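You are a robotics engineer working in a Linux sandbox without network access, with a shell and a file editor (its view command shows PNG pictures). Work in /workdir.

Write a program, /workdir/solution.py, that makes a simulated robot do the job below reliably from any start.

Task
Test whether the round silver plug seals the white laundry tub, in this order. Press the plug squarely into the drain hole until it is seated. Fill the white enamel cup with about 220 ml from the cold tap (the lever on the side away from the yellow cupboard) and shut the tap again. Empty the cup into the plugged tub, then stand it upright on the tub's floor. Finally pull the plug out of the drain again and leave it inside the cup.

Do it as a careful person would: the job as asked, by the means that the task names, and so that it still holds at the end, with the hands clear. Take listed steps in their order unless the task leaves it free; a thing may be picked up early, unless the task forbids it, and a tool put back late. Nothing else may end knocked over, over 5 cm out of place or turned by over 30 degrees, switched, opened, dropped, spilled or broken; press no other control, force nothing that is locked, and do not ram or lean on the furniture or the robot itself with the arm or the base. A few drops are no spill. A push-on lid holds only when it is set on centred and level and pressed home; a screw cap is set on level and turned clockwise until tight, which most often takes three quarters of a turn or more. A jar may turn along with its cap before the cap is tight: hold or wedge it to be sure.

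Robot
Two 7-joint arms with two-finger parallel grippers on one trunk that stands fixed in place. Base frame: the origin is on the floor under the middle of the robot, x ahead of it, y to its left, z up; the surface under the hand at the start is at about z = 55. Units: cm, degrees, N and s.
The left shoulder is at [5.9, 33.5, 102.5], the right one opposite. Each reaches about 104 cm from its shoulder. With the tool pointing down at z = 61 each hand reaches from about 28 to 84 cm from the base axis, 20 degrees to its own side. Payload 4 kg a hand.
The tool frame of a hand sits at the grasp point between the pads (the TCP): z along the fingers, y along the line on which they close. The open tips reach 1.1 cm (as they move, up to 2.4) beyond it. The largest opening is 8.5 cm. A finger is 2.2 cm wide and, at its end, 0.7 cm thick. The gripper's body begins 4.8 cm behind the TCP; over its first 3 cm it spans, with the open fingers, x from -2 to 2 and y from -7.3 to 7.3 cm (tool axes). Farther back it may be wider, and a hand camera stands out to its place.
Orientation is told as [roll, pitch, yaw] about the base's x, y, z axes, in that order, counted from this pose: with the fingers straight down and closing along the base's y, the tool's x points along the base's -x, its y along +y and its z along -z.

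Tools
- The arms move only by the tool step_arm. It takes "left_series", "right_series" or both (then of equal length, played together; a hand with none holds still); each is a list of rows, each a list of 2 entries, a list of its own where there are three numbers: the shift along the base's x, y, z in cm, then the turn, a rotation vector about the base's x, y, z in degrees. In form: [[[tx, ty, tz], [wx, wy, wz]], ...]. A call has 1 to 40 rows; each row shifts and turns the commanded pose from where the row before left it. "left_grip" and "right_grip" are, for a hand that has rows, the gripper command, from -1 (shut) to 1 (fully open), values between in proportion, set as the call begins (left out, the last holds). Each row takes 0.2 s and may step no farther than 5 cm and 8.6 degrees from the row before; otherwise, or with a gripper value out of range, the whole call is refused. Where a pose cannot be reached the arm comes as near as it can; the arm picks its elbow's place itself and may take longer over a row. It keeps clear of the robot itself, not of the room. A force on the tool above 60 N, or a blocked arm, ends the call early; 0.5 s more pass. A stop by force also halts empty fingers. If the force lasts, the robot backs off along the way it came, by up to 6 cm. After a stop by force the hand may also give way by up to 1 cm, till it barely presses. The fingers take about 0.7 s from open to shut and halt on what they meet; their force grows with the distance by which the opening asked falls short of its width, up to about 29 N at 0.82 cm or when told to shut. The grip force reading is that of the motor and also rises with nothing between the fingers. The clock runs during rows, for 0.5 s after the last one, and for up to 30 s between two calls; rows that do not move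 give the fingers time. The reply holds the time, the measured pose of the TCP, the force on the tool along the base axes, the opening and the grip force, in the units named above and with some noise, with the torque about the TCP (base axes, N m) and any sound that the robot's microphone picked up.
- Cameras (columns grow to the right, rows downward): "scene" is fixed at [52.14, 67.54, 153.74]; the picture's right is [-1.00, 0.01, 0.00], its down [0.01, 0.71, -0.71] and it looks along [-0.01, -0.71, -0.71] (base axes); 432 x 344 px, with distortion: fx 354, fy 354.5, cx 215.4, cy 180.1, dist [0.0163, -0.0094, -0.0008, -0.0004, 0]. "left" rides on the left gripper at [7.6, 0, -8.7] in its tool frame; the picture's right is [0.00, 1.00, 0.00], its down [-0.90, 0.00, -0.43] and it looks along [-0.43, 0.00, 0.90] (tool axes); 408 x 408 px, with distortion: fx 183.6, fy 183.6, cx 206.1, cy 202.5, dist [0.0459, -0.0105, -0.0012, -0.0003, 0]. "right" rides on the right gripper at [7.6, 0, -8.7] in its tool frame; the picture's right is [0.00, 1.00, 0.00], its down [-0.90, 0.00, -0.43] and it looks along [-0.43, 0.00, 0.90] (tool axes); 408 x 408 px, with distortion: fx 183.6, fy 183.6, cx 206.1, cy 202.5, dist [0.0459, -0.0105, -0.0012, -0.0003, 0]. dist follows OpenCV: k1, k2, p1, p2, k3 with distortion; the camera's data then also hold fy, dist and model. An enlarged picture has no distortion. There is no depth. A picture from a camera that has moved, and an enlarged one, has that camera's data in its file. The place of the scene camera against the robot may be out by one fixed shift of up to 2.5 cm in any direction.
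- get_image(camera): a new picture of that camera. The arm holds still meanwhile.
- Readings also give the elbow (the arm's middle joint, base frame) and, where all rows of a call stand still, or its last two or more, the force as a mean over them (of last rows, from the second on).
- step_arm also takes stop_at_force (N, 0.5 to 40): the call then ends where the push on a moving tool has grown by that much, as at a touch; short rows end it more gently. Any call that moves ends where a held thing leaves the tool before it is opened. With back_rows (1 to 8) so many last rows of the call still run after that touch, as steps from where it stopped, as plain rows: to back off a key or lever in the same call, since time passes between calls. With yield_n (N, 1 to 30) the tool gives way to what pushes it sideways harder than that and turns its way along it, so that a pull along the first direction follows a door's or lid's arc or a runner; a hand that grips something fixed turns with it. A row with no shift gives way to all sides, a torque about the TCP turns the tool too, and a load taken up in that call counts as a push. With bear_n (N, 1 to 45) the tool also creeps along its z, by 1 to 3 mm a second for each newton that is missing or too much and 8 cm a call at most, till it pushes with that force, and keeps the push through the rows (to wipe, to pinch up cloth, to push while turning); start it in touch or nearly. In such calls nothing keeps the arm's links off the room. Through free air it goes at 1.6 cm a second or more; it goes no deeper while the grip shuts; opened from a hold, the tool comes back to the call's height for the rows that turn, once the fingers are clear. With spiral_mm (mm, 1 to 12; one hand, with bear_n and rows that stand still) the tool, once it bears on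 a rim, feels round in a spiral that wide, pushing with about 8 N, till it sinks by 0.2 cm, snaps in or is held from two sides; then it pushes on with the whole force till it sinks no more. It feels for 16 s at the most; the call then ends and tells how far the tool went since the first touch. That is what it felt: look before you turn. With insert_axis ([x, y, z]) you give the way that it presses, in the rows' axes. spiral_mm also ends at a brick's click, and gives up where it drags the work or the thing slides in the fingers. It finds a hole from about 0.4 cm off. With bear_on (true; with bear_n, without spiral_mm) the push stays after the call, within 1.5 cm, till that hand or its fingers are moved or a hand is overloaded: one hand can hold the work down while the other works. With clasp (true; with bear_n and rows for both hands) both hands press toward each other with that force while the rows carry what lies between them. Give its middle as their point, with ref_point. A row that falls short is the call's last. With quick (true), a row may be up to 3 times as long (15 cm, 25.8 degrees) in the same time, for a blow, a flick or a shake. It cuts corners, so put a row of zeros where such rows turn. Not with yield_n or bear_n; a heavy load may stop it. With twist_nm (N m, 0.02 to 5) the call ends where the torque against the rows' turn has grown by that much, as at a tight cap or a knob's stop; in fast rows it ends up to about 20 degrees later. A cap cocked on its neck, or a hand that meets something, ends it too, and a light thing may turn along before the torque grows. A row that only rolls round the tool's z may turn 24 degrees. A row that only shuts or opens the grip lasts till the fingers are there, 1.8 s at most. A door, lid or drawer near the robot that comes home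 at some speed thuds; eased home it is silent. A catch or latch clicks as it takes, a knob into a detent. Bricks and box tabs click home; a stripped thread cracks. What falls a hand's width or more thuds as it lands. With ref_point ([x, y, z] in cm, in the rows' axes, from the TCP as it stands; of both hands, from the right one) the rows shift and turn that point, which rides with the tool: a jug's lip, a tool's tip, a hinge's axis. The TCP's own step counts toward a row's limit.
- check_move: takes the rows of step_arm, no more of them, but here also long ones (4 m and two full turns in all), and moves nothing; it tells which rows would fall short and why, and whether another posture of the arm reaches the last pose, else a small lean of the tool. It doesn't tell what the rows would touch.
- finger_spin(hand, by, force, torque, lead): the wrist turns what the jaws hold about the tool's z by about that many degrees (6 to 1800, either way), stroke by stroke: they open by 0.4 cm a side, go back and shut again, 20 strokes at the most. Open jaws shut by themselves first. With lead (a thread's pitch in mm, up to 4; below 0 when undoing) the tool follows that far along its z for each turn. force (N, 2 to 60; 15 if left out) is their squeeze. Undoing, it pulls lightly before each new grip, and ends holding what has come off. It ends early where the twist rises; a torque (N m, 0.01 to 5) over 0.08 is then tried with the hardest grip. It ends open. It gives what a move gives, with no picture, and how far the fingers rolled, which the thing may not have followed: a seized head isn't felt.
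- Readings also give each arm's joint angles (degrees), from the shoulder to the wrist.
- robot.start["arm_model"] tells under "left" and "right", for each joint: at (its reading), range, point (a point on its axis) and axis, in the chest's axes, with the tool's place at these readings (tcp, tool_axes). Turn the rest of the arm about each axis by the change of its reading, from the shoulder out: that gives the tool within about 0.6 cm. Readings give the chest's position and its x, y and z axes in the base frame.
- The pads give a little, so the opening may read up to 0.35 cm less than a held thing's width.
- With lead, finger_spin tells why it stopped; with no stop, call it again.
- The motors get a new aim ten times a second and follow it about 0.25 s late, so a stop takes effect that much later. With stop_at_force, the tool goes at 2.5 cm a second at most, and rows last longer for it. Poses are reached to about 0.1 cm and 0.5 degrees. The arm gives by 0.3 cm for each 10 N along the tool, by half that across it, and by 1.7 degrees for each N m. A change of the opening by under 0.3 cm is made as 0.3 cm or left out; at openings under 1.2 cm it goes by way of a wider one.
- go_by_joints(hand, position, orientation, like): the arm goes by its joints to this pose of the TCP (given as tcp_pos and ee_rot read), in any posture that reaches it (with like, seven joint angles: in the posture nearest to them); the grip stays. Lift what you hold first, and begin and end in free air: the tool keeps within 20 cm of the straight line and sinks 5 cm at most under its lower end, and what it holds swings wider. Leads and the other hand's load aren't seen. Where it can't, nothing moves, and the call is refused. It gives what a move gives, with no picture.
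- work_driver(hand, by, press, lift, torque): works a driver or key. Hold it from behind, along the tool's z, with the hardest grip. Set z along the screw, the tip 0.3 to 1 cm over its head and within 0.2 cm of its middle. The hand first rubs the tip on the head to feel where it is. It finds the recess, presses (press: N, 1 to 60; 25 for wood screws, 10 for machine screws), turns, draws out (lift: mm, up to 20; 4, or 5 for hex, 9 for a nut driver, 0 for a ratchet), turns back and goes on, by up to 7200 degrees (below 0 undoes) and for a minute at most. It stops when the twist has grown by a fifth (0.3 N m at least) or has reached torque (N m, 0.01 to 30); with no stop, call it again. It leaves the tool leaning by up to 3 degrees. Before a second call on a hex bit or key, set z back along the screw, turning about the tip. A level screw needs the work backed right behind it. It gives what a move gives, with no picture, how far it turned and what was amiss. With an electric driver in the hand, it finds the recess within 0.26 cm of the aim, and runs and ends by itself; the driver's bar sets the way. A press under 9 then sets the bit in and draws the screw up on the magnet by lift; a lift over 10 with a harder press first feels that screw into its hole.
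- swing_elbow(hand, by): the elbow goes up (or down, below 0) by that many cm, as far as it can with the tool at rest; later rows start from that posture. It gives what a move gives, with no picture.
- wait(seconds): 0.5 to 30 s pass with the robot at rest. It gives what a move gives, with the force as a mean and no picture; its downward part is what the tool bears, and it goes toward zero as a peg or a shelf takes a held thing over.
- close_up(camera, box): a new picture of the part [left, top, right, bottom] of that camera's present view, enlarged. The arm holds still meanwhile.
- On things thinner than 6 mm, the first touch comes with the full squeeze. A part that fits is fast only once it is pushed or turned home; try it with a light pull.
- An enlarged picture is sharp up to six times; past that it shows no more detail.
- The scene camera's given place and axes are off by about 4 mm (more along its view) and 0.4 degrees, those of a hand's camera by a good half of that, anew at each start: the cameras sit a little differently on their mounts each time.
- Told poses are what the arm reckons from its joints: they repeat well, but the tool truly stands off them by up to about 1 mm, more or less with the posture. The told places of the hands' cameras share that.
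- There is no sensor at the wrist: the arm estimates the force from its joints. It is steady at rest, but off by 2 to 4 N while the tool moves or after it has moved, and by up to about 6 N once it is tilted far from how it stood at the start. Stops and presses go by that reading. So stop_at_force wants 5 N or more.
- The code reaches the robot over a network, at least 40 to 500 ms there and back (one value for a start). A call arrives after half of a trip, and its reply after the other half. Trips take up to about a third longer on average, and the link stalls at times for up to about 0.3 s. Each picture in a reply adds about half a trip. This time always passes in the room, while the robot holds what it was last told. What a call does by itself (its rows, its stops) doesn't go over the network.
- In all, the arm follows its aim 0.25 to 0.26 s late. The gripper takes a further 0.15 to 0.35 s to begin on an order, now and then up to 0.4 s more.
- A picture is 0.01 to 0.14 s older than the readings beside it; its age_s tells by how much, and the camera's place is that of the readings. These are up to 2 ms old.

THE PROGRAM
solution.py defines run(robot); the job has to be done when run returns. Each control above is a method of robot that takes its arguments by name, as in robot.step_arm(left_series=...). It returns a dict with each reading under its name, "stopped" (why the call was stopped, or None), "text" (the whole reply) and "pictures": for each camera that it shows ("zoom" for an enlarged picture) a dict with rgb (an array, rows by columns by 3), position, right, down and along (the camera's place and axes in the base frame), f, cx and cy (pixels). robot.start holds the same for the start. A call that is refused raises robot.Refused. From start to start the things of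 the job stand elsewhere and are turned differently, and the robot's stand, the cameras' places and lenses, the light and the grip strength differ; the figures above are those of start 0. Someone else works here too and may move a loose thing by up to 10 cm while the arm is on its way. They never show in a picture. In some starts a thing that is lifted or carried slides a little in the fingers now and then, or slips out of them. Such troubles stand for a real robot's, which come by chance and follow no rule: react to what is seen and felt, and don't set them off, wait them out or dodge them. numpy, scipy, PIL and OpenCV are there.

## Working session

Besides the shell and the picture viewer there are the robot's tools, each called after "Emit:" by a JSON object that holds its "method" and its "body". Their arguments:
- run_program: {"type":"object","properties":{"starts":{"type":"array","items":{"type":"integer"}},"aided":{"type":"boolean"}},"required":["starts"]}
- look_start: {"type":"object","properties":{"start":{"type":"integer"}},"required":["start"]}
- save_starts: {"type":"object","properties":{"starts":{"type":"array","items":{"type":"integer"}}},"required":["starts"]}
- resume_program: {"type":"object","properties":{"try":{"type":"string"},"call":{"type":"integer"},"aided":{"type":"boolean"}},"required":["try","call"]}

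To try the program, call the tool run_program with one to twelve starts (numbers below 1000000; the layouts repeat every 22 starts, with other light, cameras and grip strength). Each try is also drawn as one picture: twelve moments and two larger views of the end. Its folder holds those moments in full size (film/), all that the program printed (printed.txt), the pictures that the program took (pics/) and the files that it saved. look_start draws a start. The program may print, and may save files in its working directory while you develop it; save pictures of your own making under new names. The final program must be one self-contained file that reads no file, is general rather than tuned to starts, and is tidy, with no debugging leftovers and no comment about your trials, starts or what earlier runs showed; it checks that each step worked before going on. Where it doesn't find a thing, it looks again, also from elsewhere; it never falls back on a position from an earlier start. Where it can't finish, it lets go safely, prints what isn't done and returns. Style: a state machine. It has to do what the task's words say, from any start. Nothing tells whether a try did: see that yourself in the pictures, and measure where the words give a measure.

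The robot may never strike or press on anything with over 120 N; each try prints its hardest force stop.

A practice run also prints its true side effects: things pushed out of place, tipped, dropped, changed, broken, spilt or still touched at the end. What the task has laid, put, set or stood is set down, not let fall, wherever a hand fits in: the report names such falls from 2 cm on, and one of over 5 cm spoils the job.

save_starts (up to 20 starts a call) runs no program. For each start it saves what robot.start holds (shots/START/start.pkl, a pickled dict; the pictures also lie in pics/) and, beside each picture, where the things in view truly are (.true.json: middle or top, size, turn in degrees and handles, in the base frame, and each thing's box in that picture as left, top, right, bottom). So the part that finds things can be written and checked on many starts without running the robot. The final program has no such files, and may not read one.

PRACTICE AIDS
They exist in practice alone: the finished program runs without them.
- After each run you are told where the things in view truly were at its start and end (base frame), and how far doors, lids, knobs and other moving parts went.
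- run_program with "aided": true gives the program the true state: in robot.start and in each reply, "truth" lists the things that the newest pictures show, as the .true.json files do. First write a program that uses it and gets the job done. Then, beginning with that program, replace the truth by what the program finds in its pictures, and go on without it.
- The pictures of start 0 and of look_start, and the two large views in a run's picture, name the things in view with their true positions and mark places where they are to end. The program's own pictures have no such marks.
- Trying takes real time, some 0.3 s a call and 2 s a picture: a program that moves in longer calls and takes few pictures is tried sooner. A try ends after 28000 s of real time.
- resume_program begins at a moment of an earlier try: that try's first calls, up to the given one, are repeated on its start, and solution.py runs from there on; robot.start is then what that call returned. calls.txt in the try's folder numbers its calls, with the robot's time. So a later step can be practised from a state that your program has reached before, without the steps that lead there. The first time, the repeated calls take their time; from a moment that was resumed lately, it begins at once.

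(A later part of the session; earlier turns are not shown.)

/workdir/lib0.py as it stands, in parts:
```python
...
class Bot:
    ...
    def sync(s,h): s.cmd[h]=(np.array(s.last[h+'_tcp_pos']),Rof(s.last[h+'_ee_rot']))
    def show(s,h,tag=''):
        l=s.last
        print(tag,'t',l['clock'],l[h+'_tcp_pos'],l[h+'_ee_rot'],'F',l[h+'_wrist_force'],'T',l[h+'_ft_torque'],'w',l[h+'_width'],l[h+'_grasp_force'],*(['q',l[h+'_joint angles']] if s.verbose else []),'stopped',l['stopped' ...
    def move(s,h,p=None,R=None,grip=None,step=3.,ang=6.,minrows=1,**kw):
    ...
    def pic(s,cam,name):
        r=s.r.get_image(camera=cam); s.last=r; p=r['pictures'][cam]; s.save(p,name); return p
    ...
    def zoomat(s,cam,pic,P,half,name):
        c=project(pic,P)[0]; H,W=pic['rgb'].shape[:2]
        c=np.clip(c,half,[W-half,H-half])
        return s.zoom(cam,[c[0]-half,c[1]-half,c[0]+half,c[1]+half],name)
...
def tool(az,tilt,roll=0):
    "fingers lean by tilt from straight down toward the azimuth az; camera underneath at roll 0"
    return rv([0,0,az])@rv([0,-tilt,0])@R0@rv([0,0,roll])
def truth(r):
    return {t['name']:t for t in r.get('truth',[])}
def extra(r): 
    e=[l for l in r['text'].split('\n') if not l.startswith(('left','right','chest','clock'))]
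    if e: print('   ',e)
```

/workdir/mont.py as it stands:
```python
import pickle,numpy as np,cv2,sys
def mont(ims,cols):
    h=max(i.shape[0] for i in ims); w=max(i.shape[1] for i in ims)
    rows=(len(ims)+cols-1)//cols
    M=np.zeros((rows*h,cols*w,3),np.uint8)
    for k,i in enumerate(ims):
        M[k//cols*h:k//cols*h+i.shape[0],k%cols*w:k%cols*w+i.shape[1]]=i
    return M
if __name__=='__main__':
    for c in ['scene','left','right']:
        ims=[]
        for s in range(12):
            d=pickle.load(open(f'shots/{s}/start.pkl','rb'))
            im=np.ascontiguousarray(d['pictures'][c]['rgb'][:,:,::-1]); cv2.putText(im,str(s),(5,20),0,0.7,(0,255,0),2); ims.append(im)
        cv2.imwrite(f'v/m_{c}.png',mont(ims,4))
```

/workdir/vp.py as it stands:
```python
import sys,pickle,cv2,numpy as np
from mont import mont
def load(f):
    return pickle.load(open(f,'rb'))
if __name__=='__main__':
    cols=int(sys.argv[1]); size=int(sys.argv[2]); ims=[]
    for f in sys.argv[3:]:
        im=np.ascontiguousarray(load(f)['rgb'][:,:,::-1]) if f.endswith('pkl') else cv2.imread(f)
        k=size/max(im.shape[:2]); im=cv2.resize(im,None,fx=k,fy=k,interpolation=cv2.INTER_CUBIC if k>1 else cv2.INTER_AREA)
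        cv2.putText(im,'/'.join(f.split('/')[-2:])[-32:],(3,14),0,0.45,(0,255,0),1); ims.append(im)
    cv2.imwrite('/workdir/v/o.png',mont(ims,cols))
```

```bash
cd /workdir; d=$(ls -d runs/*|tail -1); cut -c1-190 $d/printed.txt | sed 's/stopped None//';  python3 vp.py 3 400 $d/b1.pkl $d/b3.pkl $d/b5.pkl
```

```text
move t 3.3 [25.02, -50.08, 114.9] [0.4, 0.3, -30.0] F [-2.1, 0.4, 1.6] T [0.04, -0.27, -0.03] w 8.51 0.1 
move t 7.5 [75.23, 13.72, 99.15] [-0.1, -24.9, -9.9] F [0.2, -0.4, -0.8] T [-0.03, -0.14, -0.01] w 4.33 0.0 
{'name': 'plug', 'centre': [80.2, 12.9, 87.3], 'size': [6.8, 6.8, 2.7], 'yaw': -152.0, 'tilt': 0, 'foot_top_z': [86.0, 88.7], 'handles': [[80.2, 12.9, 88.2]]}
move t 10.1 [78.5, 13.09, 91.94] [-0.1, -24.9, -9.9] F [-0.6, 0.2, -0.6] T [-0.13, -0.27, -0.03] w 4.33 0.1 
move t 11.7 [79.59, 12.93, 89.66] [-0.1, -24.9, -9.9] F [0.1, 1.5, -1.0] T [-0.34, -0.02, 0.06] w 4.33 0.1 
move t 14.0 [79.58, 12.95, 89.65] [0.0, -24.9, -9.9] F [0.3, 1.5, -0.5] T [-0.25, -0.03, 0.09] w 2.0 26.8 
move t 15.6 [79.56, 12.9, 93.71] [-0.1, -24.9, -9.9] F [0.1, 0.2, -2.2] T [-0.38, -0.21, 0.03] w 2.0 27.2 
move t 17.9 [59.96, 9.91, 96.03] [0.2, -24.8, -10.0] F [0.5, 0.2, -1.7] T [-0.13, -0.18, 0.07] w 2.0 26.7 
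move t 20.1 [55.82, -4.64, 83.56] [0.4, -25.0, -40.0] F [-0.7, 1.6, -0.7] T [-0.31, -0.12, 0.14] w 2.0 27.3 
move t 22.7 [55.83, -4.67, 59.71] [0.4, -25.0, -40.0] F [0.7, 0.8, -0.6] T [-0.16, -0.04, -0.15] w 2.0 26.9 
{'name': 'plug', 'centre': [56.3, -5.0, 56.9], 'size': [6.8, 6.8, 2.7], 'yaw': 176.0, 'tilt': 1, 'foot_top_z': [55.5, 58.4], 'handles': [[56.3, -5.0, 57.8]]}
move t 24.8 [55.82, -4.63, 59.4] [0.4, -25.0, -39.9] F [0.3, -0.7, -0.8] T [0.04, -0.02, -0.06] w 2.0 27.2 
move t 25.9 [55.81, -4.65, 59.18] [0.4, -25.0, -39.9] F [0.0, -0.7, -1.2] T [-0.02, -0.08, -0.16] w 2.0 26.3 
move t 26.9 [55.81, -4.65, 59.11] [0.4, -25.0, -39.9] F [0.4, -0.4, -0.6] T [-0.06, -0.06, -0.15] w 2.0 26.8 
move t 28.0 [55.83, -4.67, 59.07] [0.3, -25.0, -39.9] F [0.2, -0.4, 2.6] T [-0.07, -0.01, -0.16] w 2.0 27.5 
move t 29.1 [55.84, -4.68, 59.06] [0.2, -25.1, -39.9] F [-1.2, 0.8, 6.5] T [-0.08, -0.01, -0.12] w 2.0 27.3 
move t 30.1 [55.85, -4.69, 59.06] [0.2, -25.2, -39.9] F [-2.4, 1.8, 9.7] T [-0.09, -0.01, -0.13] w 2.0 26.9 
move t 31.2 [55.87, -4.71, 59.05] [0.3, -25.2, -39.9] F [-3.6, 2.7, 13.3] T [-0.07, 0.01, -0.13] w 2.0 26.6 
move t 32.2 [55.88, -4.73, 59.05] [0.3, -25.3, -39.9] F [-5.1, 3.8, 16.5] T [-0.08, -0.04, -0.12] w 2.0 26.5 
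move t 33.3 [55.92, -4.76, 59.04] [0.3, -25.6, -39.9] F [-5.3, 3.9, 19.1] T [-0.06, -0.1, -0.12] w 2.0 26.3 
move t 34.3 [56.01, -4.79, 58.93] [0.3, -25.7, -39.9] F [-5.9, 4.6, 21.8] T [-0.07, -0.13, -0.1] w 2.0 26.3 
move t 35.4 [56.03, -4.82, 58.86] [0.3, -25.8, -39.8] F [-5.8, 4.1, 23.1] T [-0.06, -0.22, -0.09] w 2.0 27.0 
move t 36.4 [56.1, -4.87, 58.8] [0.3, -26.0, -39.8] F [-5.5, 3.4, 24.1] T [-0.05, -0.26, -0.05] w 2.0 26.9 
move t 37.5 [56.17, -4.95, 58.63] [0.3, -26.1, -39.8] F [-5.3, 2.6, 24.9] T [-0.02, -0.24, 0.0] w 2.0 26.7 
move t 38.5 [56.2, -4.98, 58.49] [0.3, -26.1, -39.8] F [-5.2, 2.7, 25.3] T [-0.05, -0.29, 0.01] w 2.0 26.4 
{'name': 'plug', 'centre': [56.6, -5.3, 56.3], 'size': [6.8, 6.8, 2.7], 'yaw': 176.0, 'tilt': 0, 'foot_top_z': [55.0, 57.7], 'handles': [[56.6, -5.3, 57.2]]}
move t 40.7 [56.27, -5.03, 58.49] [0.3, -26.1, -39.8] F [-3.3, 1.2, 22.0] T [-0.04, -0.29, 0.01] w 2.0 27.0 
move t 41.8 [56.28, -5.04, 58.49] [0.3, -26.2, -39.8] F [-1.0, -0.5, 17.7] T [-0.1, -0.34, 0.0] w 2.0 26.6 
move t 42.8 [56.27, -5.03, 58.49] [0.3, -26.2, -39.9] F [0.3, -1.7, 14.1] T [-0.1, -0.36, 0.01] w 2.0 27.1 
move t 43.9 [56.26, -5.03, 58.49] [0.3, -26.1, -39.9] F [1.5, -2.6, 10.5] T [-0.14, -0.43, 0.01] w 2.0 26.6 
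move t 45.0 [56.24, -5.01, 58.5] [0.3, -26.0, -39.9] F [1.7, -2.8, 8.1] T [-0.13, -0.43, 0.01] w 2.0 27.1 
move t 46.0 [56.15, -4.92, 58.5] [0.3, -25.8, -39.9] F [2.3, -2.8, 5.6] T [-0.06, -0.29, 0.03] w 2.0 26.7 
move t 47.0 [55.97, -4.83, 58.51] [0.3, -25.5, -39.9] F [1.6, -1.8, 2.7] T [-0.15, -0.41, -0.03] w 2.0 26.4 
move t 48.1 [55.83, -4.72, 58.5] [0.3, -25.3, -39.9] F [0.7, -1.8, 0.7] T [-0.2, -0.46, -0.06] w 2.0 26.8 
move t 49.9 [55.91, -4.74, 58.77] [0.4, -25.0, -39.9] F [-0.9, 0.5, -2.9] T [-0.27, -0.38, -0.12] w 2.0 27.2 
move t 51.7 [55.81, -4.65, 58.79] [0.4, -25.0, -39.9] F [0.2, 0.0, -2.6] T [-0.28, -0.26, -0.17] w 2.0 26.6 
move t 52.8 [55.83, -4.65, 58.99] [0.4, -25.0, -39.9] F [0.7, 0.1, -2.9] T [-0.29, -0.1, -0.26] w 2.0 27.2 
move t 53.9 [55.81, -4.61, 59.18] [0.4, -25.0, -39.9] F [0.2, -0.1, -2.9] T [-0.27, -0.16, -0.18] w 2.0 26.5 
move t 54.9 [55.83, -4.64, 59.42] [0.4, -25.0, -39.9] F [0.0, -0.4, -3.0] T [-0.34, -0.37, -0.14] w 2.0 26.5 
move t 56.0 [55.81, -4.61, 59.58] [0.4, -25.0, -39.9] F [-0.3, 0.4, -2.6] T [-0.35, -0.31, -0.11] w 2.0 26.2 
move t 57.0 [55.82, -4.61, 59.81] [0.4, -25.0, -39.9] F [-0.3, 0.2, -2.6] T [-0.31, -0.31, -0.14] w 2.0 26.8 
move t 58.1 [55.82, -4.61, 59.99] [0.4, -25.0, -39.9] F [-0.6, 0.0, -3.0] T [-0.27, -0.4, -0.15] w 2.0 27.0 
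{'name': 'plug', 'centre': [56.2, -4.9, 57.8], 'size': [6.8, 6.8, 2.7], 'yaw': 176.0, 'tilt': 0, 'foot_top_z': [56.5, 59.2], 'handles': [[56.2, -4.9, 58.7]]}
```

View /workdir/v/o.png

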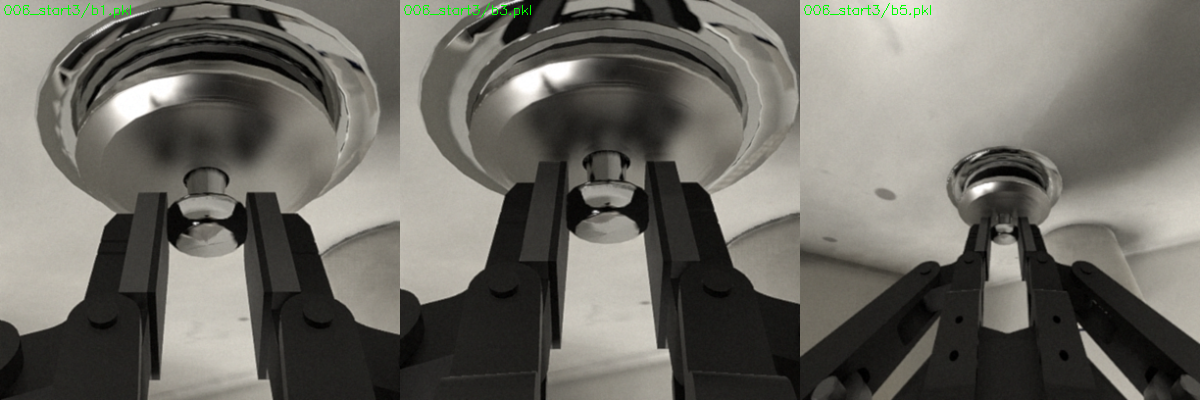

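```bash
cd /workdir; grep -n "" runs/006_start3/calls.txt | sed -n 8,16p; cat > solution.py <<'E'
import sys; sys.path.insert(0,'/workdir')
from lib0 import *
def run(robot):
    b=Bot(robot); h='left'
    b.move(h,b.cmd[h][0]+[0,0,-0.65],step=.3)
    b.move(h,grip=0,minrows=3)
    b.move(h,b.cmd[h][0]+[0,0,4],step=1)
    R=tool(-40,0)
    for F in (8,15,25,35,45):
        p=b.pic(h,'b0'); t=truth(b.last).get('plug'); print('===',F,t)
        kn=np.array(t['handles'][0])
        b.move(h,kn+[0,0,5],R,grip=-1)
        b.move(h,kn+[0,0,3.1],step=1)
        b.move(h,minrows=10,bear_n=F); extra(b.last)
        b.move(h,kn+[0,0,5],step=1)
        b.move(h,grip=0,minrows=3)
        p=b.pic(h,'b0'); b.zoomat(h,p,kn,70,f'b{F}'); t=truth(b.last).get('plug'); print(t)
        kn=np.array(t['handles'][0])
        b.move(h,kn+[0,0,1.4],step=1)
        b.move(h,grip=-1,minrows=3)
        for k in range(6):
            b.move(h,b.cmd[h][0]+[0,0,0.15],minrows=1); extra(b.last)
        b.move(h,kn+[0,0,1.4],step=.3)
        b.move(h,grip=0,minrows=3)
        b.move(h,kn+[0,0,5],step=1)
E
```

```text
8:8 17.9 s step_arm
9:9 20.1 s step_arm
10:10 22.7 s step_arm
11:11 23.0 s get_image
12:12 23.6 s close_up
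13:13 24.8 s step_arm
14:14 25.9 s step_arm
15:15 26.9 s step_arm
16:16 28.0 s step_arm
```

Emit:
{"method": "resume_program", "body": {"try": "runs/006_start3", "call": 10, "aided": true}}

```text
start 3: the program ran to its end; ended at 163 s after 98 calls; force stops 0; side effects: none; picture: runs/007_start3/film.png
truly, at the start (base frame, cm): plug middle [80.2, 12.9, 87.3], turned -152.0 degrees; laundry tub plug hole top [56.3, -5.0, 55.0], turned -90.0 degrees; mixing cup middle [68.0, -5.5, 59.0], turned -77.0 degrees; laundry tub middle [59.5, -5.0, 43.0], turned -90.0 degrees; laundry tub inside top [53.3, -5.0, 55.0], turned -90.0 degrees; tap spout middle [75.7, -5.0, 113.0], turned to 0.0 degrees (shut 0.0, open 60.0)
truly, at the end (base frame, cm): plug middle [56.2, -4.7, 56.3], turned 177.0 degrees; laundry tub plug hole top [56.3, -5.0, 55.0], turned -90.0 degrees; mixing cup middle [68.0, -5.5, 59.0], turned -77.0 degrees; laundry tub middle [59.5, -5.0, 43.0], turned -90.0 degrees; laundry tub inside top [53.3, -5.0, 55.0], turned -90.0 degrees; hot tap middle [83.5, 1.4, 93.1], turned to 0.0 degrees (shut 0.0, open 85.0); cold tap middle [83.5, -11.3, 93.1], turned to -0.0 degrees (shut 0.0, open 85.0)
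truly, parts that move: tap spout turns from 0 (shut) to 60 (open) degrees: 0 at the start, 0 to 0 on the way, 0 at the end; hot tap turns from 0 (shut) to 85 (open) degrees: 0 at the start, 0 to 0 on the way, 0 at the end; cold tap turns from 0 (shut) to 85 (open) degrees: -0 at the start, -0 to -0 on the way, -0 at the end
 None
move t 133.4 [56.49, -4.91, 58.12] [0.1, -0.4, -39.8] F [-1.1, 0.6, -0.7] T [-0.15, -0.06, -0.03] w 4.25 0.2 stopped None
move t 135.1 [56.01, -4.73, 60.24] [0.1, -0.2, -39.8] F [0.0, 1.1, -1.6] T [-0.29, -0.12, 0.03] w 4.25 0.1 stopped None
=== 45 {'name': 'plug', 'centre': [56.3, -4.8, 56.3], 'size': [6.8, 6.8, 2.7], 'yaw': 177.0, 'tilt': 0, 'foot_top_z': [55.0, 57.7], 'handles': [[56.3, -4.8, 57.2]]}
move t 137.3 [56.3, -4.84, 60.22] [-0.4, -0.1, -39.7] F [-1.2, 0.9, -0.9] T [-0.25, -0.3, 0.1] w 0.0 21.9 stopped None
move t 138.5 [56.34, -4.91, 60.06] [-0.3, 0.0, -39.7] F [-10.6, 8.6, 28.6] T [0.01, 0.05, 0.09] w 0.0 16.7 stopped None
move t 141.4 [56.35, -4.92, 60.05] [-0.3, 0.1, -39.7] F [-17.4, 14.0, 45.8] T [0.11, 0.19, 0.08] w 0.0 17.1 stopped None
move t 142.8 [56.34, -4.91, 60.06] [-0.3, -0.1, -39.7] F [-2.0, 0.3, 6.9] T [-0.19, -0.09, 0.13] w 0.0 16.6 stopped None
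move t 145.7 [56.34, -4.81, 60.11] [-0.3, 0.1, -39.8] F [0.0, 0.3, -0.7] T [-0.03, -0.04, 0.11] w 4.29 0.1 stopped None
{'name': 'plug', 'centre': [56.3, -4.8, 56.3], 'size': [6.8, 6.8, 2.7], 'yaw': 177.0, 'tilt': 0, 'foot_top_z': [55.0, 57.7], 'handles': [[56.3, -4.8, 57.2]]}
move t 149.1 [56.38, -4.76, 57.89] [0.1, 0.0, -39.7] F [-11.1, 10.1, 31.8] T [0.02, 0.02, 0.03] w 4.29 6.4 stopped None
move t 150.8 [56.91, -5.26, 58.11] [0.0, -0.8, -39.7] F [-3.0, 2.1, 28.3] T [0.03, 0.14, 0.05] w 1.96 26.7 stopped None
move t 151.8 [56.91, -5.26, 58.11] [0.0, -0.8, -39.7] F [-2.8, 2.0, 27.0] T [0.02, 0.19, -0.01] w 1.96 26.6 stopped None
move t 152.9 [56.91, -5.26, 58.11] [0.0, -0.8, -39.7] F [-2.2, 1.5, 25.1] T [-0.02, 0.11, 0.0] w 1.96 26.8 stopped None
move t 153.9 [56.91, -5.26, 58.11] [0.0, -0.8, -39.7] F [-0.8, 0.6, 21.6] T [-0.11, 0.0, 0.01] w 1.96 26.8 stopped None
move t 155.0 [56.91, -5.26, 58.11] [0.0, -0.9, -39.7] F [0.0, -0.1, 19.6] T [-0.06, 0.07, 0.03] w 1.96 27.1 stopped None
move t 156.0 [56.91, -5.25, 58.11] [0.0, -0.9, -39.7] F [1.5, -1.2, 16.4] T [-0.07, 0.05, -0.03] w 1.96 26.5 stopped None
move t 157.1 [56.91, -5.25, 58.11] [0.0, -0.9, -39.7] F [2.4, -2.0, 14.5] T [-0.03, 0.01, 0.07] w 1.96 26.9 stopped None
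move t 158.6 [56.91, -5.26, 58.11] [0.0, -0.8, -39.7] F [-3.6, 2.8, 28.7] T [-0.04, 0.07, 0.01] w 1.96 26.7 stopped None
move t 161.4 [56.86, -5.23, 58.12] [0.0, -0.8, -39.7] F [-1.1, 0.6, -0.7] T [-0.05, -0.16, -0.06] w 4.25 0.1 stopped None
move t 163.1 [56.24, -4.65, 59.59] [0.0, -0.4, -39.7] F [0.4, 0.3, -0.7] T [0.03, -0.07, -0.01] w 4.25 0.1 stopped None
```

```bash
cd /workdir; d=$(ls -d runs/*|tail -1); cut -c1-190 $d/printed.txt | sed 's/stopped None//; s/ T \[[^]]*\]//'
```

```text
move t 24.1 [55.82, -4.63, 59.1] [0.4, -24.9, -40.0] F [0.0, 0.7, 2.6] w 2.0 26.6 
move t 26.0 [55.8, -4.62, 59.01] [-0.2, -24.9, -39.7] F [0.1, -0.6, -1.2] w 4.29 0.0 
move t 27.6 [55.78, -4.59, 63.01] [-0.2, -24.9, -39.7] F [-0.9, 0.8, -2.5] w 4.29 0.0 
=== 8 {'name': 'plug', 'centre': [56.2, -5.0, 56.3], 'size': [6.8, 6.8, 2.7], 'yaw': 176.0, 'tilt': 0, 'foot_top_z': [55.0, 57.7], 'handles': [[56.2, -5.0, 57.2]]}
move t 30.0 [56.05, -4.91, 62.12] [-0.5, 0.0, -39.9] F [-0.6, 1.0, -0.1] w 0.0 21.4 
move t 31.3 [56.15, -4.93, 60.24] [-0.4, 0.0, -39.9] F [-0.2, 0.4, 0.0] w 0.0 21.7 
move t 34.1 [56.12, -4.92, 60.09] [-0.4, 0.0, -39.9] F [-3.4, 3.3, 8.7] w 0.0 16.9 
move t 35.6 [56.21, -5.02, 61.7] [-0.5, -0.1, -39.9] F [-0.2, 0.6, -2.4] w 0.0 22.2 
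move t 37.7 [56.21, -5.03, 61.69] [-0.5, -0.1, -39.9] F [-0.2, 0.4, -2.4] w 4.25 0.0 
{'name': 'plug', 'centre': [56.2, -5.0, 56.3], 'size': [6.8, 6.8, 2.7], 'yaw': 176.0, 'tilt': 0, 'foot_top_z': [55.0, 57.7], 'handles': [[56.2, -5.0, 57.2]]}
move t 40.4 [56.23, -5.03, 58.08] [-0.5, -0.1, -39.9] F [-1.0, 0.5, -0.5] w 4.25 0.1 
move t 42.5 [56.23, -5.03, 58.12] [-0.4, -0.1, -39.9] F [-0.6, 0.2, -0.8] w 1.96 26.8 
move t 43.6 [56.19, -4.99, 58.17] [-0.5, -0.1, -39.9] F [-0.7, 0.5, -1.6] w 1.96 26.4 
move t 44.6 [56.25, -5.03, 58.44] [-0.5, -0.1, -39.9] F [-1.3, 0.4, -2.2] w 1.96 26.6 
move t 45.6 [56.26, -5.03, 58.5] [-0.5, -0.1, -39.9] F [-1.2, 0.4, -2.7] w 1.96 26.5 
move t 46.7 [56.26, -5.04, 58.73] [-0.5, -0.1, -39.9] F [-0.9, 0.2, -2.9] w 1.96 26.7 
move t 47.7 [56.23, -5.0, 58.83] [-0.5, -0.1, -39.9] F [-1.2, -0.2, -3.7] w 1.96 27.1 
move t 48.8 [56.24, -5.04, 58.93] [-0.5, -0.1, -39.9] F [-1.1, 0.1, -3.6] w 1.96 27.1 
move t 50.2 [56.24, -5.03, 58.13] [-0.4, -0.1, -39.9] F [0.5, -0.1, -0.2] w 1.96 27.0 
move t 52.1 [56.21, -5.01, 58.12] [-0.4, -0.1, -39.9] F [0.1, 0.2, -0.6] w 4.25 0.1 
move t 53.7 [56.19, -4.95, 61.7] [-0.4, -0.1, -39.9] F [0.0, -0.7, -2.5] w 4.25 0.0 
=== 15 {'name': 'plug', 'centre': [56.2, -5.0, 56.3], 'size': [6.8, 6.8, 2.7], 'yaw': 176.0, 'tilt': 0, 'foot_top_z': [55.0, 57.7], 'handles': [[56.2, -5.0, 57.2]]}
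move t 56.0 [56.15, -5.02, 61.77] [0.1, -0.1, -40.1] F [-0.3, 0.3, -1.7] w 0.0 21.0 
move t 57.2 [56.18, -5.05, 60.08] [0.1, 0.0, -40.1] F [-1.6, 1.5, 5.6] w 0.0 16.6 
move t 60.1 [56.18, -5.05, 60.07] [0.0, 0.0, -40.1] F [-5.9, 3.8, 15.6] w 0.0 16.7 
move t 61.5 [56.27, -4.94, 61.43] [0.1, -0.1, -40.1] F [-0.5, -0.3, -2.0] w 0.0 21.4 
move t 63.6 [56.23, -4.95, 61.38] [0.1, -0.1, -40.1] F [-0.5, -0.1, -1.8] w 4.22 0.0 
{'name': 'plug', 'centre': [56.2, -5.0, 56.3], 'size': [6.8, 6.8, 2.7], 'yaw': 176.0, 'tilt': 0, 'foot_top_z': [55.0, 57.7], 'handles': [[56.2, -5.0, 57.2]]}
move t 66.3 [56.22, -4.96, 57.92] [0.1, 0.0, -40.1] F [0.0, 1.4, 2.6] w 4.22 0.4 
move t 69.0 [56.3, -5.11, 58.12] [-0.1, -0.2, -40.2] F [0.1, -0.6, 4.2] w 1.96 26.8 
move t 70.0 [56.31, -5.1, 58.12] [-0.1, -0.2, -40.2] F [-0.4, 0.0, 3.1] w 1.96 26.7 
move t 71.1 [56.24, -4.96, 58.15] [0.0, -0.1, -40.2] F [0.2, -0.3, 0.4] w 1.96 26.7 
move t 72.1 [56.22, -4.95, 58.18] [0.0, -0.1, -40.1] F [0.3, -0.1, -1.0] w 1.96 26.7 
move t 73.2 [56.23, -4.92, 58.37] [0.0, -0.1, -40.1] F [-0.3, -0.3, -1.5] w 1.96 26.7 
move t 74.2 [56.18, -4.93, 58.58] [0.0, -0.1, -40.2] F [0.3, 0.4, -2.4] w 1.96 26.5 
move t 75.3 [56.23, -4.93, 58.68] [0.0, -0.1, -40.2] F [0.2, 0.7, -2.3] w 1.96 27.0 
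move t 76.7 [56.25, -4.95, 58.11] [0.0, -0.1, -40.2] F [-2.1, 2.1, 5.0] w 1.96 26.8 
move t 79.0 [56.25, -4.95, 58.11] [0.0, -0.1, -40.2] F [0.0, 0.5, 0.1] w 4.25 0.0 
move t 80.6 [56.26, -4.94, 61.43] [0.0, -0.1, -40.1] F [0.5, -0.2, -1.7] w 4.25 0.0 
=== 25 {'name': 'plug', 'centre': [56.3, -5.0, 56.3], 'size': [6.8, 6.8, 2.7], 'yaw': 176.0, 'tilt': 0, 'foot_top_z': [55.0, 57.7], 'handles': [[56.3, -5.0, 57.2]]}
move t 82.7 [56.37, -4.95, 61.44] [0.0, -0.1, -40.2] F [0.8, -0.7, -1.6] w 0.0 21.0 
move t 84.0 [56.32, -4.94, 60.07] [0.0, 0.0, -40.2] F [-2.3, 3.9, 9.6] w 0.0 17.1 
move t 86.8 [56.33, -4.94, 60.07] [0.1, 0.1, -40.2] F [-8.5, 8.6, 25.2] w 0.0 17.4 
move t 88.3 [56.32, -5.04, 60.85] [0.1, 0.1, -40.2] F [0.2, 0.3, -1.7] w 0.0 20.9 
move t 90.3 [56.32, -5.03, 60.82] [0.1, 0.1, -40.2] F [0.3, 0.2, -1.6] w 4.22 0.2 
{'name': 'plug', 'centre': [56.3, -5.0, 56.3], 'size': [6.8, 6.8, 2.7], 'yaw': 176.0, 'tilt': 0, 'foot_top_z': [55.0, 57.7], 'handles': [[56.3, -5.0, 57.2]]}
move t 93.2 [56.35, -5.04, 57.9] [0.1, 0.1, -40.2] F [-4.9, 4.0, 12.5] w 4.29 1.4 
move t 95.6 [56.54, -5.17, 58.11] [0.1, -0.3, -40.1] F [-2.2, 2.5, 13.0] w 1.96 26.5 
move t 96.7 [56.54, -5.17, 58.11] [0.1, -0.4, -40.1] F [-1.0, 1.1, 9.3] w 1.96 26.7 
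move t 97.7 [56.54, -5.17, 58.11] [0.1, -0.4, -40.1] F [-0.3, 0.7, 7.6] w 1.96 27.2 
move t 98.8 [56.54, -5.16, 58.11] [0.1, -0.4, -40.1] F [1.1, -0.2, 3.6] w 1.96 26.4 
move t 99.8 [56.54, -5.16, 58.11] [0.0, -0.5, -40.0] F [1.1, -0.7, 2.9] w 1.96 27.1 
move t 100.9 [56.4, -5.06, 58.11] [0.0, -0.3, -40.1] F [1.1, -0.9, 0.8] w 1.96 26.7 
move t 102.0 [56.27, -4.95, 58.11] [0.0, -0.2, -40.1] F [1.0, -0.1, -0.1] w 1.96 26.9 
move t 103.4 [56.27, -4.96, 58.1] [0.0, -0.1, -40.1] F [-6.1, 5.8, 14.5] w 1.96 26.2 
move t 106.3 [56.24, -4.93, 58.11] [0.0, -0.2, -40.0] F [0.7, 0.5, -0.9] w 4.25 0.0 
move t 108.0 [56.24, -5.0, 60.77] [0.0, -0.2, -40.0] F [0.3, 0.2, -2.3] w 4.25 0.0 
=== 35 {'name': 'plug', 'centre': [56.0, -4.7, 56.3], 'size': [6.8, 6.8, 2.7], 'yaw': 176.0, 'tilt': 0, 'foot_top_z': [55.0, 57.7], 'handles': [[56.0, -4.7, 57.2]]}
move t 110.1 [55.99, -4.73, 60.89] [0.1, -0.3, -40.0] F [0.4, -1.1, -1.4] w 0.0 20.3 
move t 111.3 [55.99, -4.69, 60.08] [0.1, -0.1, -40.0] F [-7.6, 5.5, 20.4] w 0.0 17.3 
move t 114.2 [55.99, -4.69, 60.07] [0.1, 0.0, -40.0] F [-13.5, 10.6, 35.9] w 0.0 16.8 
move t 115.6 [55.96, -4.69, 60.11] [0.1, 0.0, -40.0] F [-0.3, -0.8, -0.6] w 0.0 19.9 
move t 117.7 [55.96, -4.72, 60.24] [0.1, 0.0, -40.0] F [-0.6, -0.2, -0.9] w 4.25 0.1 
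{'name': 'plug', 'centre': [56.0, -4.7, 56.3], 'size': [6.8, 6.8, 2.7], 'yaw': 176.0, 'tilt': 0, 'foot_top_z': [55.0, 57.7], 'handles': [[56.0, -4.7, 57.2]]}
move t 121.1 [55.93, -4.76, 57.79] [-0.1, -0.1, -40.0] F [-9.5, 7.3, 20.8] w 4.74 6.0 
move t 123.2 [56.49, -4.9, 58.11] [0.1, -0.5, -39.8] F [-4.3, 5.0, 22.0] w 2.0 26.9 
move t 124.2 [56.49, -4.9, 58.11] [0.1, -0.4, -39.8] F [-3.2, 4.1, 18.1] w 2.0 26.8 
move t 125.3 [56.49, -4.9, 58.11] [0.1, -0.4, -39.8] F [-2.5, 3.5, 16.6] w 2.0 26.9 
move t 126.3 [56.49, -4.9, 58.11] [0.1, -0.4, -39.8] F [-1.3, 2.4, 13.0] w 2.0 26.9 
move t 127.4 [56.49, -4.9, 58.11] [0.1, -0.4, -39.8] F [-0.5, 1.7, 11.2] w 2.0 27.1 
move t 128.4 [56.49, -4.9, 58.11] [0.1, -0.4, -39.8] F [0.9, 0.7, 7.7] w 2.0 26.9 
move t 129.5 [56.49, -4.9, 58.11] [0.1, -0.4, -39.8] F [1.7, 0.1, 5.8] w 2.0 26.6 
move t 130.9 [56.49, -4.9, 58.11] [0.1, -0.4, -39.8] F [-4.5, 5.3, 21.8] w 2.0 27.3 
move t 133.4 [56.49, -4.91, 58.12] [0.1, -0.4, -39.8] F [-1.1, 0.6, -0.7] w 4.25 0.2 
move t 135.1 [56.01, -4.73, 60.24] [0.1, -0.2, -39.8] F [0.0, 1.1, -1.6] w 4.25 0.1 
=== 45 {'name': 'plug', 'centre': [56.3, -4.8, 56.3], 'size': [6.8, 6.8, 2.7], 'yaw': 177.0, 'tilt': 0, 'foot_top_z': [55.0, 57.7], 'handles': [[56.3, -4.8, 57.2]]}
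move t 137.3 [56.3, -4.84, 60.22] [-0.4, -0.1, -39.7] F [-1.2, 0.9, -0.9] w 0.0 21.9 
move t 138.5 [56.34, -4.91, 60.06] [-0.3, 0.0, -39.7] F [-10.6, 8.6, 28.6] w 0.0 16.7 
move t 141.4 [56.35, -4.92, 60.05] [-0.3, 0.1, -39.7] F [-17.4, 14.0, 45.8] w 0.0 17.1 
move t 142.8 [56.34, -4.91, 60.06] [-0.3, -0.1, -39.7] F [-2.0, 0.3, 6.9] w 0.0 16.6 
move t 145.7 [56.34, -4.81, 60.11] [-0.3, 0.1, -39.8] F [0.0, 0.3, -0.7] w 4.29 0.1 
{'name': 'plug', 'centre': [56.3, -4.8, 56.3], 'size': [6.8, 6.8, 2.7], 'yaw': 177.0, 'tilt': 0, 'foot_top_z': [55.0, 57.7], 'handles': [[56.3, -4.8, 57.2]]}
move t 149.1 [56.38, -4.76, 57.89] [0.1, 0.0, -39.7] F [-11.1, 10.1, 31.8] w 4.29 6.4 
move t 150.8 [56.91, -5.26, 58.11] [0.0, -0.8, -39.7] F [-3.0, 2.1, 28.3] w 1.96 26.7 
move t 151.8 [56.91, -5.26, 58.11] [0.0, -0.8, -39.7] F [-2.8, 2.0, 27.0] w 1.96 26.6 
move t 152.9 [56.91, -5.26, 58.11] [0.0, -0.8, -39.7] F [-2.2, 1.5, 25.1] w 1.96 26.8 
move t 153.9 [56.91, -5.26, 58.11] [0.0, -0.8, -39.7] F [-0.8, 0.6, 21.6] w 1.96 26.8 
move t 155.0 [56.91, -5.26, 58.11] [0.0, -0.9, -39.7] F [0.0, -0.1, 19.6] w 1.96 27.1 
move t 156.0 [56.91, -5.25, 58.11] [0.0, -0.9, -39.7] F [1.5, -1.2, 16.4] w 1.96 26.5 
move t 157.1 [56.91, -5.25, 58.11] [0.0, -0.9, -39.7] F [2.4, -2.0, 14.5] w 1.96 26.9 
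move t 158.6 [56.91, -5.26, 58.11] [0.0, -0.8, -39.7] F [-3.6, 2.8, 28.7] w 1.96 26.7 
move t 161.4 [56.86, -5.23, 58.12] [0.0, -0.8, -39.7] F [-1.1, 0.6, -0.7] w 4.25 0.1 
move t 163.1 [56.24, -4.65, 59.59] [0.0, -0.4, -39.7] F [0.4, 0.3, -0.7] w 4.25 0.1 
```

```bash
cd /workdir; sed -i "s/,'T',l\[h+'_ft_torque'\]//; s/'stopped',l\['stopped'\])/l['stopped'] or '')/" lib0.py; cat > solution.py <<'E'
import sys; sys.path.insert(0,'/workdir')
from lib0 import *
def run(robot):
    b=Bot(robot); h='left'
    b.move(h,b.cmd[h][0]+[0,0,-0.65],step=.3)
    b.move(h,grip=0,minrows=3)
    b.move(h,b.cmd[h][0]+[0,0,4],step=1)
    R=tool(-40,0)
    for F in (32,45):
        p=b.pic(h,'b0'); t=truth(b.last).get('plug'); print('===',F,t)
        kn=np.array(t['handles'][0])
        b.move(h,kn+[0,0,5],R,grip=-1)
        b.move(h,kn+[0,0,3.1],step=1)
        b.move(h,minrows=15,bear_n=F); extra(b.last)
        b.move(h,kn+[0,0,8],step=1); b.sync(h)
        b.move(h,grip=0,minrows=3)
        p=b.pic(h,'b0'); b.zoomat(h,p,kn,70,f'b{F}'); t=truth(b.last).get('plug'); print(t)
        kn=np.array(t['handles'][0])
        b.move(h,kn+[0,0,1.4],step=1)
        b.move(h,grip=-1,minrows=3)
        for k in range(6):
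            b.move(h,b.cmd[h][0]+[0,0,0.15],minrows=1); extra(b.last)
        p=b.pic(h,'b0'); print(truth(b.last).get('plug'))
        b.move(h,kn+[0,0,1.4],step=.3)
        b.move(h,grip=0,minrows=3)
        b.move(h,kn+[0,0,5],step=1)
    # cup
    b.move(h,kn+[0,0,15])
    p=b.pic(h,'c0'); t=truth(b.last)['mixing cup']; print(t)
    a=np.radians(t['yaw']); c=np.array(t['centre'])-1.55*np.array([np.cos(a),np.sin(a),0]); c[2]=63
    R=tool(-30,20); g=c+4.1*R[:,1]
    b.move(h,g+[0,0,8],R,grip=-0.2)
    p=b.pic(h,'c1')
    b.move(h,g+[0,0,0.3],step=1)
    b.move(h,grip=-1,minrows=4)
    p=b.pic(h,'c2'); print(truth(b.last)['mixing cup'])
    print(robot.wait(seconds=2)['left_mean force'])
    b.move(h,g+[0,0,2.3],step=.7)
    p=b.pic(h,'c3'); print(truth(b.last)['mixing cup'])
    print(robot.wait(seconds=2)['left_mean force'])
    d=np.array([64.7,-5,63])-c
    b.move(h,g+d+[0,0,2.3],step=1)
    b.move(h,g+d+[0,0,0.3],step=.5)
    b.move(h,grip=-0.2,minrows=4)
    b.move(h,g+d+[0,0,10],step=2)
    p=b.pic(h,'c4'); print(truth(b.last)['mixing cup'])
    b.move(h,[50,14,85],tool(-50,0))
    b.move(h,[50,14,100],tool(-50,0))
    p=b.pic(h,'c5')
E
```

```text
(no output)
```

Emit:
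{"method": "resume_program", "body": {"try": "runs/006_start3", "call": 10, "aided": true}}

```text
start 3: the program ran to its end; ended at 116 s after 62 calls; force stops 0; side effects: none; picture: runs/008_start3/film.png
truly, at the start (base frame, cm): plug middle [80.2, 12.9, 87.3], turned -152.0 degrees; laundry tub plug hole top [56.3, -5.0, 55.0], turned -90.0 degrees; mixing cup middle [68.0, -5.5, 59.0], turned -77.0 degrees; laundry tub middle [59.5, -5.0, 43.0], turned -90.0 degrees; laundry tub inside top [53.3, -5.0, 55.0], turned -90.0 degrees; tap spout middle [75.7, -5.0, 113.0], turned to 0.0 degrees (shut 0.0, open 60.0)
truly, at the end (base frame, cm): plug middle [56.1, -5.2, 56.3], turned 176.0 degrees; laundry tub plug hole top [56.3, -5.0, 55.0], turned -90.0 degrees; mixing cup middle [66.4, -6.2, 59.0], turned -70.0 degrees; laundry tub middle [59.5, -5.0, 43.0], turned -90.0 degrees; laundry tub inside top [53.3, -5.0, 55.0], turned -90.0 degrees; tap spout middle [75.7, -5.0, 113.0], turned to 0.0 degrees (shut 0.0, open 60.0); hot tap middle [83.5, 1.4, 93.1], turned to 0.0 degrees (shut 0.0, open 85.0); cold tap middle [83.5, -11.3, 93.1], turned to -0.0 degrees (shut 0.0, open 85.0)
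truly, parts that move: tap spout turns from 0 (shut) to 60 (open) degrees: 0 at the start, 0 to 0 on the way, 0 at the end; hot tap turns from 0 (shut) to 85 (open) degrees: 0 at the start, 0 to 0 on the way, 0 at the end; cold tap turns from 0 (shut) to 85 (open) degrees: -0 at the start, -0 to -0 on the way, -0 at the end
 1.6, -1.7] w 1.96 26.7 
move t 74.4 [56.14, -5.24, 58.78] [0.0, 0.4, -40.0] F [0.0, 1.4, -2.8] w 1.96 26.8 
move t 75.4 [56.13, -5.23, 59.02] [0.0, 0.4, -40.0] F [0.3, 0.9, -2.3] w 1.96 26.9 
move t 76.5 [56.15, -5.22, 59.1] [0.0, 0.4, -40.0] F [0.8, 0.7, -2.7] w 1.96 27.0 
move t 77.5 [56.17, -5.24, 59.32] [0.0, 0.4, -40.0] F [0.7, 1.4, -2.7] w 1.96 27.3 
move t 78.5 [56.15, -5.21, 59.51] [0.0, 0.4, -40.0] F [0.5, 1.5, -2.8] w 1.96 26.9 
{'name': 'plug', 'centre': [56.1, -5.2, 57.3], 'size': [6.8, 6.8, 2.7], 'yaw': 176.0, 'tilt': 0, 'foot_top_z': [55.9, 58.6], 'handles': [[56.1, -5.2, 58.2]]}
move t 80.5 [56.18, -5.25, 58.56] [0.1, 0.4, -40.0] F [0.6, 0.2, 0.4] w 1.96 27.3 
move t 82.3 [56.17, -5.24, 58.56] [0.1, 0.4, -40.0] F [0.3, 0.2, 0.7] w 4.29 0.1 
move t 84.0 [56.19, -5.17, 62.17] [0.0, 0.4, -39.9] F [0.1, -0.7, -2.1] w 4.29 0.0 
move t 85.8 [56.21, -5.22, 72.19] [0.1, 0.2, -40.0] F [-0.2, 1.3, -1.0] w 4.29 0.0 
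{'name': 'mixing cup', 'centre': [68.0, -5.5, 59.0], 'size': [11.8, 8.6, 8.0], 'yaw': -77.0, 'tilt': 0, 'foot_top_z': [55.0, 63.0], 'handles': [[69.3, -11.1, 60.1]]}
move t 88.3 [69.73, -0.45, 70.95] [0.4, -20.1, -30.4] F [-0.5, -0.2, -1.4] w 3.37 0.1 
move t 91.3 [69.64, -0.5, 63.28] [0.5, -20.1, -30.4] F [-1.2, 0.9, 0.1] w 3.37 0.0 
move t 93.6 [69.69, -0.56, 63.38] [0.0, -20.3, -30.1] F [-0.6, -0.4, 1.6] w 0.85 26.5 
{'name': 'mixing cup', 'centre': [68.6, -5.6, 59.0], 'size': [11.8, 8.6, 8.0], 'yaw': -71.0, 'tilt': 1, 'foot_top_z': [54.9, 63.2], 'handles': [[70.5, -11.0, 60.0]]}
[-0.6, -0.18, 1.77]
move t 98.5 [69.61, -0.46, 65.24] [0.3, -20.1, -30.3] F [-0.6, 1.1, -3.7] w 0.7 27.0 
{'name': 'mixing cup', 'centre': [68.9, -5.2, 60.4], 'size': [11.8, 8.6, 8.0], 'yaw': -74.0, 'tilt': 9, 'foot_top_z': [55.4, 65.3], 'handles': [[70.3, -10.7, 61.1]]}
[-0.6, 1.1, -3.69]
move t 103.5 [66.72, -1.44, 65.33] [0.3, -20.2, -30.3] F [1.3, -0.5, -2.4] w 0.7 26.8 
move t 105.2 [67.01, -1.47, 64.05] [-0.3, -20.3, -30.1] F [-1.7, 2.7, 6.5] w 0.7 26.9 
move t 108.3 [67.04, -1.55, 64.12] [-0.7, -20.3, -30.1] F [-0.5, 1.7, -1.9] w 3.44 0.0 
move t 110.3 [66.67, -1.49, 73.03] [0.2, -20.3, -30.3] F [0.2, 1.0, -1.1] w 3.44 0.1 
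{'name': 'mixing cup', 'centre': [66.4, -6.2, 59.0], 'size': [11.8, 8.6, 8.0], 'yaw': -70.0, 'tilt': 0, 'foot_top_z': [55.0, 63.0], 'handles': [[68.3, -11.6, 60.1]]}
move t 113.7 [49.93, 14.03, 84.98] [0.0, -0.3, -50.4] F [0.6, 0.5, -0.6] w 3.44 0.0 
move t 115.5 [50.02, 14.08, 99.99] [0.0, -0.4, -50.3] F [0.7, 1.0, -2.1] w 3.44 0.0
```

```bash
cd /workdir; d=$(ls -d runs/*|tail -1); cut -c1-190 $d/printed.txt; tail -1 $d/calls.txt; python3 vp.py 3 400 $d/c[0-5].pkl
```

```text
move t 24.1 [55.82, -4.63, 59.1] [0.4, -24.9, -40.0] F [0.1, 0.8, 2.5] w 2.0 26.6 
move t 26.0 [55.8, -4.62, 59.01] [-0.2, -24.9, -39.7] F [0.2, -0.5, -1.3] w 4.29 0.0 
move t 27.6 [55.71, -4.64, 62.92] [-0.2, -24.9, -39.7] F [-0.6, 0.7, -2.3] w 4.29 0.0 
=== 32 {'name': 'plug', 'centre': [56.2, -5.0, 56.3], 'size': [6.8, 6.8, 2.7], 'yaw': 176.0, 'tilt': 0, 'foot_top_z': [55.0, 57.7], 'handles': [[56.2, -5.0, 57.2]]}
move t 30.0 [56.07, -4.96, 62.14] [-0.6, 0.0, -40.0] F [-0.7, 0.4, 0.0] w 0.0 21.4 
move t 31.3 [56.1, -4.92, 60.19] [-0.5, -0.1, -40.0] F [0.0, -0.4, 0.4] w 0.0 21.7 
move t 35.1 [56.16, -4.95, 60.09] [-0.4, -0.1, -40.0] F [-10.7, 9.2, 30.6] w 0.0 16.9 
move t 37.2 [56.22, -4.96, 63.36] [-0.5, -0.2, -39.9] F [-0.6, -0.2, -2.4] w 0.0 21.8 
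move t 39.3 [56.21, -4.98, 63.32] [-0.5, -0.1, -40.0] F [-0.6, -0.2, -2.3] w 4.25 0.0 
{'name': 'plug', 'centre': [56.2, -5.0, 56.3], 'size': [6.8, 6.8, 2.7], 'yaw': 176.0, 'tilt': 0, 'foot_top_z': [55.0, 57.7], 'handles': [[56.2, -5.0, 57.2]]}
move t 42.2 [56.16, -5.07, 58.54] [-0.5, -0.1, -40.0] F [0.4, 0.8, 0.4] w 4.25 0.1 
move t 44.3 [56.17, -5.05, 58.58] [-0.5, -0.2, -40.0] F [0.4, 1.3, 0.5] w 2.0 26.6 
move t 45.4 [56.18, -5.08, 58.72] [-0.5, -0.1, -40.0] F [-0.1, 1.1, -1.4] w 2.0 27.0 
move t 46.5 [56.21, -5.08, 58.93] [-0.5, -0.2, -40.0] F [-0.9, 1.8, -2.5] w 2.0 26.6 
move t 47.5 [56.17, -5.07, 58.98] [-0.5, -0.1, -40.0] F [-0.6, 1.7, -2.6] w 2.0 27.2 
move t 48.6 [56.16, -5.1, 59.15] [-0.5, -0.1, -40.0] F [-0.2, 0.4, -2.3] w 2.0 27.1 
move t 49.6 [56.15, -5.07, 59.4] [-0.5, -0.2, -40.0] F [-0.3, 0.6, -2.1] w 2.0 26.5 
move t 50.7 [56.17, -5.05, 59.45] [-0.5, -0.1, -40.0] F [-0.2, 0.7, -2.0] w 2.0 27.2 
{'name': 'plug', 'centre': [56.2, -5.1, 57.2], 'size': [6.8, 6.8, 2.7], 'yaw': 176.0, 'tilt': 0, 'foot_top_z': [55.9, 58.6], 'handles': [[56.2, -5.1, 58.1]]}
move t 52.7 [56.16, -5.06, 58.61] [-0.5, -0.1, -40.0] F [-0.5, 0.2, 0.0] w 2.0 27.1 
move t 54.6 [56.17, -5.07, 58.64] [-0.5, -0.2, -40.0] F [-0.5, 0.2, 0.3] w 4.29 0.0 
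move t 56.2 [56.22, -4.98, 62.22] [-0.5, -0.2, -39.9] F [-0.4, 0.7, -2.4] w 4.29 0.1 
=== 45 {'name': 'plug', 'centre': [56.2, -5.2, 56.3], 'size': [6.8, 6.8, 2.7], 'yaw': 176.0, 'tilt': 0, 'foot_top_z': [55.0, 57.7], 'handles': [[56.2, -5.2, 57.2]]}
move t 58.3 [56.2, -5.22, 62.18] [0.0, 0.4, -40.0] F [0.2, 1.1, -0.9] w 0.0 20.7 
move t 59.5 [56.19, -5.27, 60.29] [0.1, 0.4, -39.9] F [0.9, 0.3, -0.3] w 0.0 20.7 
move t 63.4 [56.21, -5.28, 60.06] [0.1, 0.4, -39.9] F [-15.7, 13.8, 46.4] w 0.0 17.3 
move t 65.5 [56.2, -5.13, 62.62] [0.0, 0.3, -39.9] F [0.2, 0.1, -2.7] w 0.0 20.8 
move t 67.5 [56.18, -5.14, 62.57] [0.0, 0.4, -39.9] F [0.2, 0.0, -2.8] w 4.22 0.1 
{'name': 'plug', 'centre': [56.2, -5.2, 56.3], 'size': [6.8, 6.8, 2.7], 'yaw': 176.0, 'tilt': 0, 'foot_top_z': [55.0, 57.7], 'handles': [[56.2, -5.2, 57.2]]}
move t 70.4 [56.22, -5.25, 58.61] [0.1, 0.4, -40.0] F [-0.5, 0.8, -1.0] w 4.22 0.0 
move t 72.3 [56.17, -5.24, 58.58] [0.1, 0.4, -40.0] F [0.0, 1.4, -0.5] w 1.96 26.7 
move t 73.3 [56.16, -5.22, 58.62] [0.0, 0.4, -40.0] F [0.1, 1.6, -1.7] w 1.96 26.7 
move t 74.4 [56.14, -5.24, 58.78] [0.0, 0.4, -40.0] F [0.0, 1.4, -2.8] w 1.96 26.8 
move t 75.4 [56.13, -5.23, 59.02] [0.0, 0.4, -40.0] F [0.3, 0.9, -2.3] w 1.96 26.9 
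move t 76.5 [56.15, -5.22, 59.1] [0.0, 0.4, -40.0] F [0.8, 0.7, -2.7] w 1.96 27.0 
move t 77.5 [56.17, -5.24, 59.32] [0.0, 0.4, -40.0] F [0.7, 1.4, -2.7] w 1.96 27.3 
move t 78.5 [56.15, -5.21, 59.51] [0.0, 0.4, -40.0] F [0.5, 1.5, -2.8] w 1.96 26.9 
{'name': 'plug', 'centre': [56.1, -5.2, 57.3], 'size': [6.8, 6.8, 2.7], 'yaw': 176.0, 'tilt': 0, 'foot_top_z': [55.9, 58.6], 'handles': [[56.1, -5.2, 58.2]]}
move t 80.5 [56.18, -5.25, 58.56] [0.1, 0.4, -40.0] F [0.6, 0.2, 0.4] w 1.96 27.3 
move t 82.3 [56.17, -5.24, 58.56] [0.1, 0.4, -40.0] F [0.3, 0.2, 0.7] w 4.29 0.1 
move t 84.0 [56.19, -5.17, 62.17] [0.0, 0.4, -39.9] F [0.1, -0.7, -2.1] w 4.29 0.0 
move t 85.8 [56.21, -5.22, 72.19] [0.1, 0.2, -40.0] F [-0.2, 1.3, -1.0] w 4.29 0.0 
{'name': 'mixing cup', 'centre': [68.0, -5.5, 59.0], 'size': [11.8, 8.6, 8.0], 'yaw': -77.0, 'tilt': 0, 'foot_top_z': [55.0, 63.0], 'handles': [[69.3, -11.1, 60.1]]}
move t 88.3 [69.73, -0.45, 70.95] [0.4, -20.1, -30.4] F [-0.5, -0.2, -1.4] w 3.37 0.1 
move t 91.3 [69.64, -0.5, 63.28] [0.5, -20.1, -30.4] F [-1.2, 0.9, 0.1] w 3.37 0.0 
move t 93.6 [69.69, -0.56, 63.38] [0.0, -20.3, -30.1] F [-0.6, -0.4, 1.6] w 0.85 26.5 
{'name': 'mixing cup', 'centre': [68.6, -5.6, 59.0], 'size': [11.8, 8.6, 8.0], 'yaw': -71.0, 'tilt': 1, 'foot_top_z': [54.9, 63.2], 'handles': [[70.5, -11.0, 60.0]]}
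[-0.6, -0.18, 1.77]
move t 98.5 [69.61, -0.46, 65.24] [0.3, -20.1, -30.3] F [-0.6, 1.1, -3.7] w 0.7 27.0 
{'name': 'mixing cup', 'centre': [68.9, -5.2, 60.4], 'size': [11.8, 8.6, 8.0], 'yaw': -74.0, 'tilt': 9, 'foot_top_z': [55.4, 65.3], 'handles': [[70.3, -10.7, 61.1]]}
[-0.6, 1.1, -3.69]
move t 103.5 [66.72, -1.44, 65.33] [0.3, -20.2, -30.3] F [1.3, -0.5, -2.4] w 0.7 26.8 
move t 105.2 [67.01, -1.47, 64.05] [-0.3, -20.3, -30.1] F [-1.7, 2.7, 6.5] w 0.7 26.9 
move t 108.3 [67.04, -1.55, 64.12] [-0.7, -20.3, -30.1] F [-0.5, 1.7, -1.9] w 3.44 0.0 
move t 110.3 [66.67, -1.49, 73.03] [0.2, -20.3, -30.3] F [0.2, 1.0, -1.1] w 3.44 0.1 
{'name': 'mixing cup', 'centre': [66.4, -6.2, 59.0], 'size': [11.8, 8.6, 8.0], 'yaw': -70.0, 'tilt': 0, 'foot_top_z': [55.0, 63.0], 'handles': [[68.3, -11.6, 60.1]]}
move t 113.7 [49.93, 14.03, 84.98] [0.0, -0.3, -50.4] F [0.6, 0.5, -0.6] w 3.44 0.0 
move t 115.5 [50.02, 14.08, 99.99] [0.0, -0.4, -50.3] F [0.7, 1.0, -2.1] w 3.44 0.0 
72 115.9 s get_image
```

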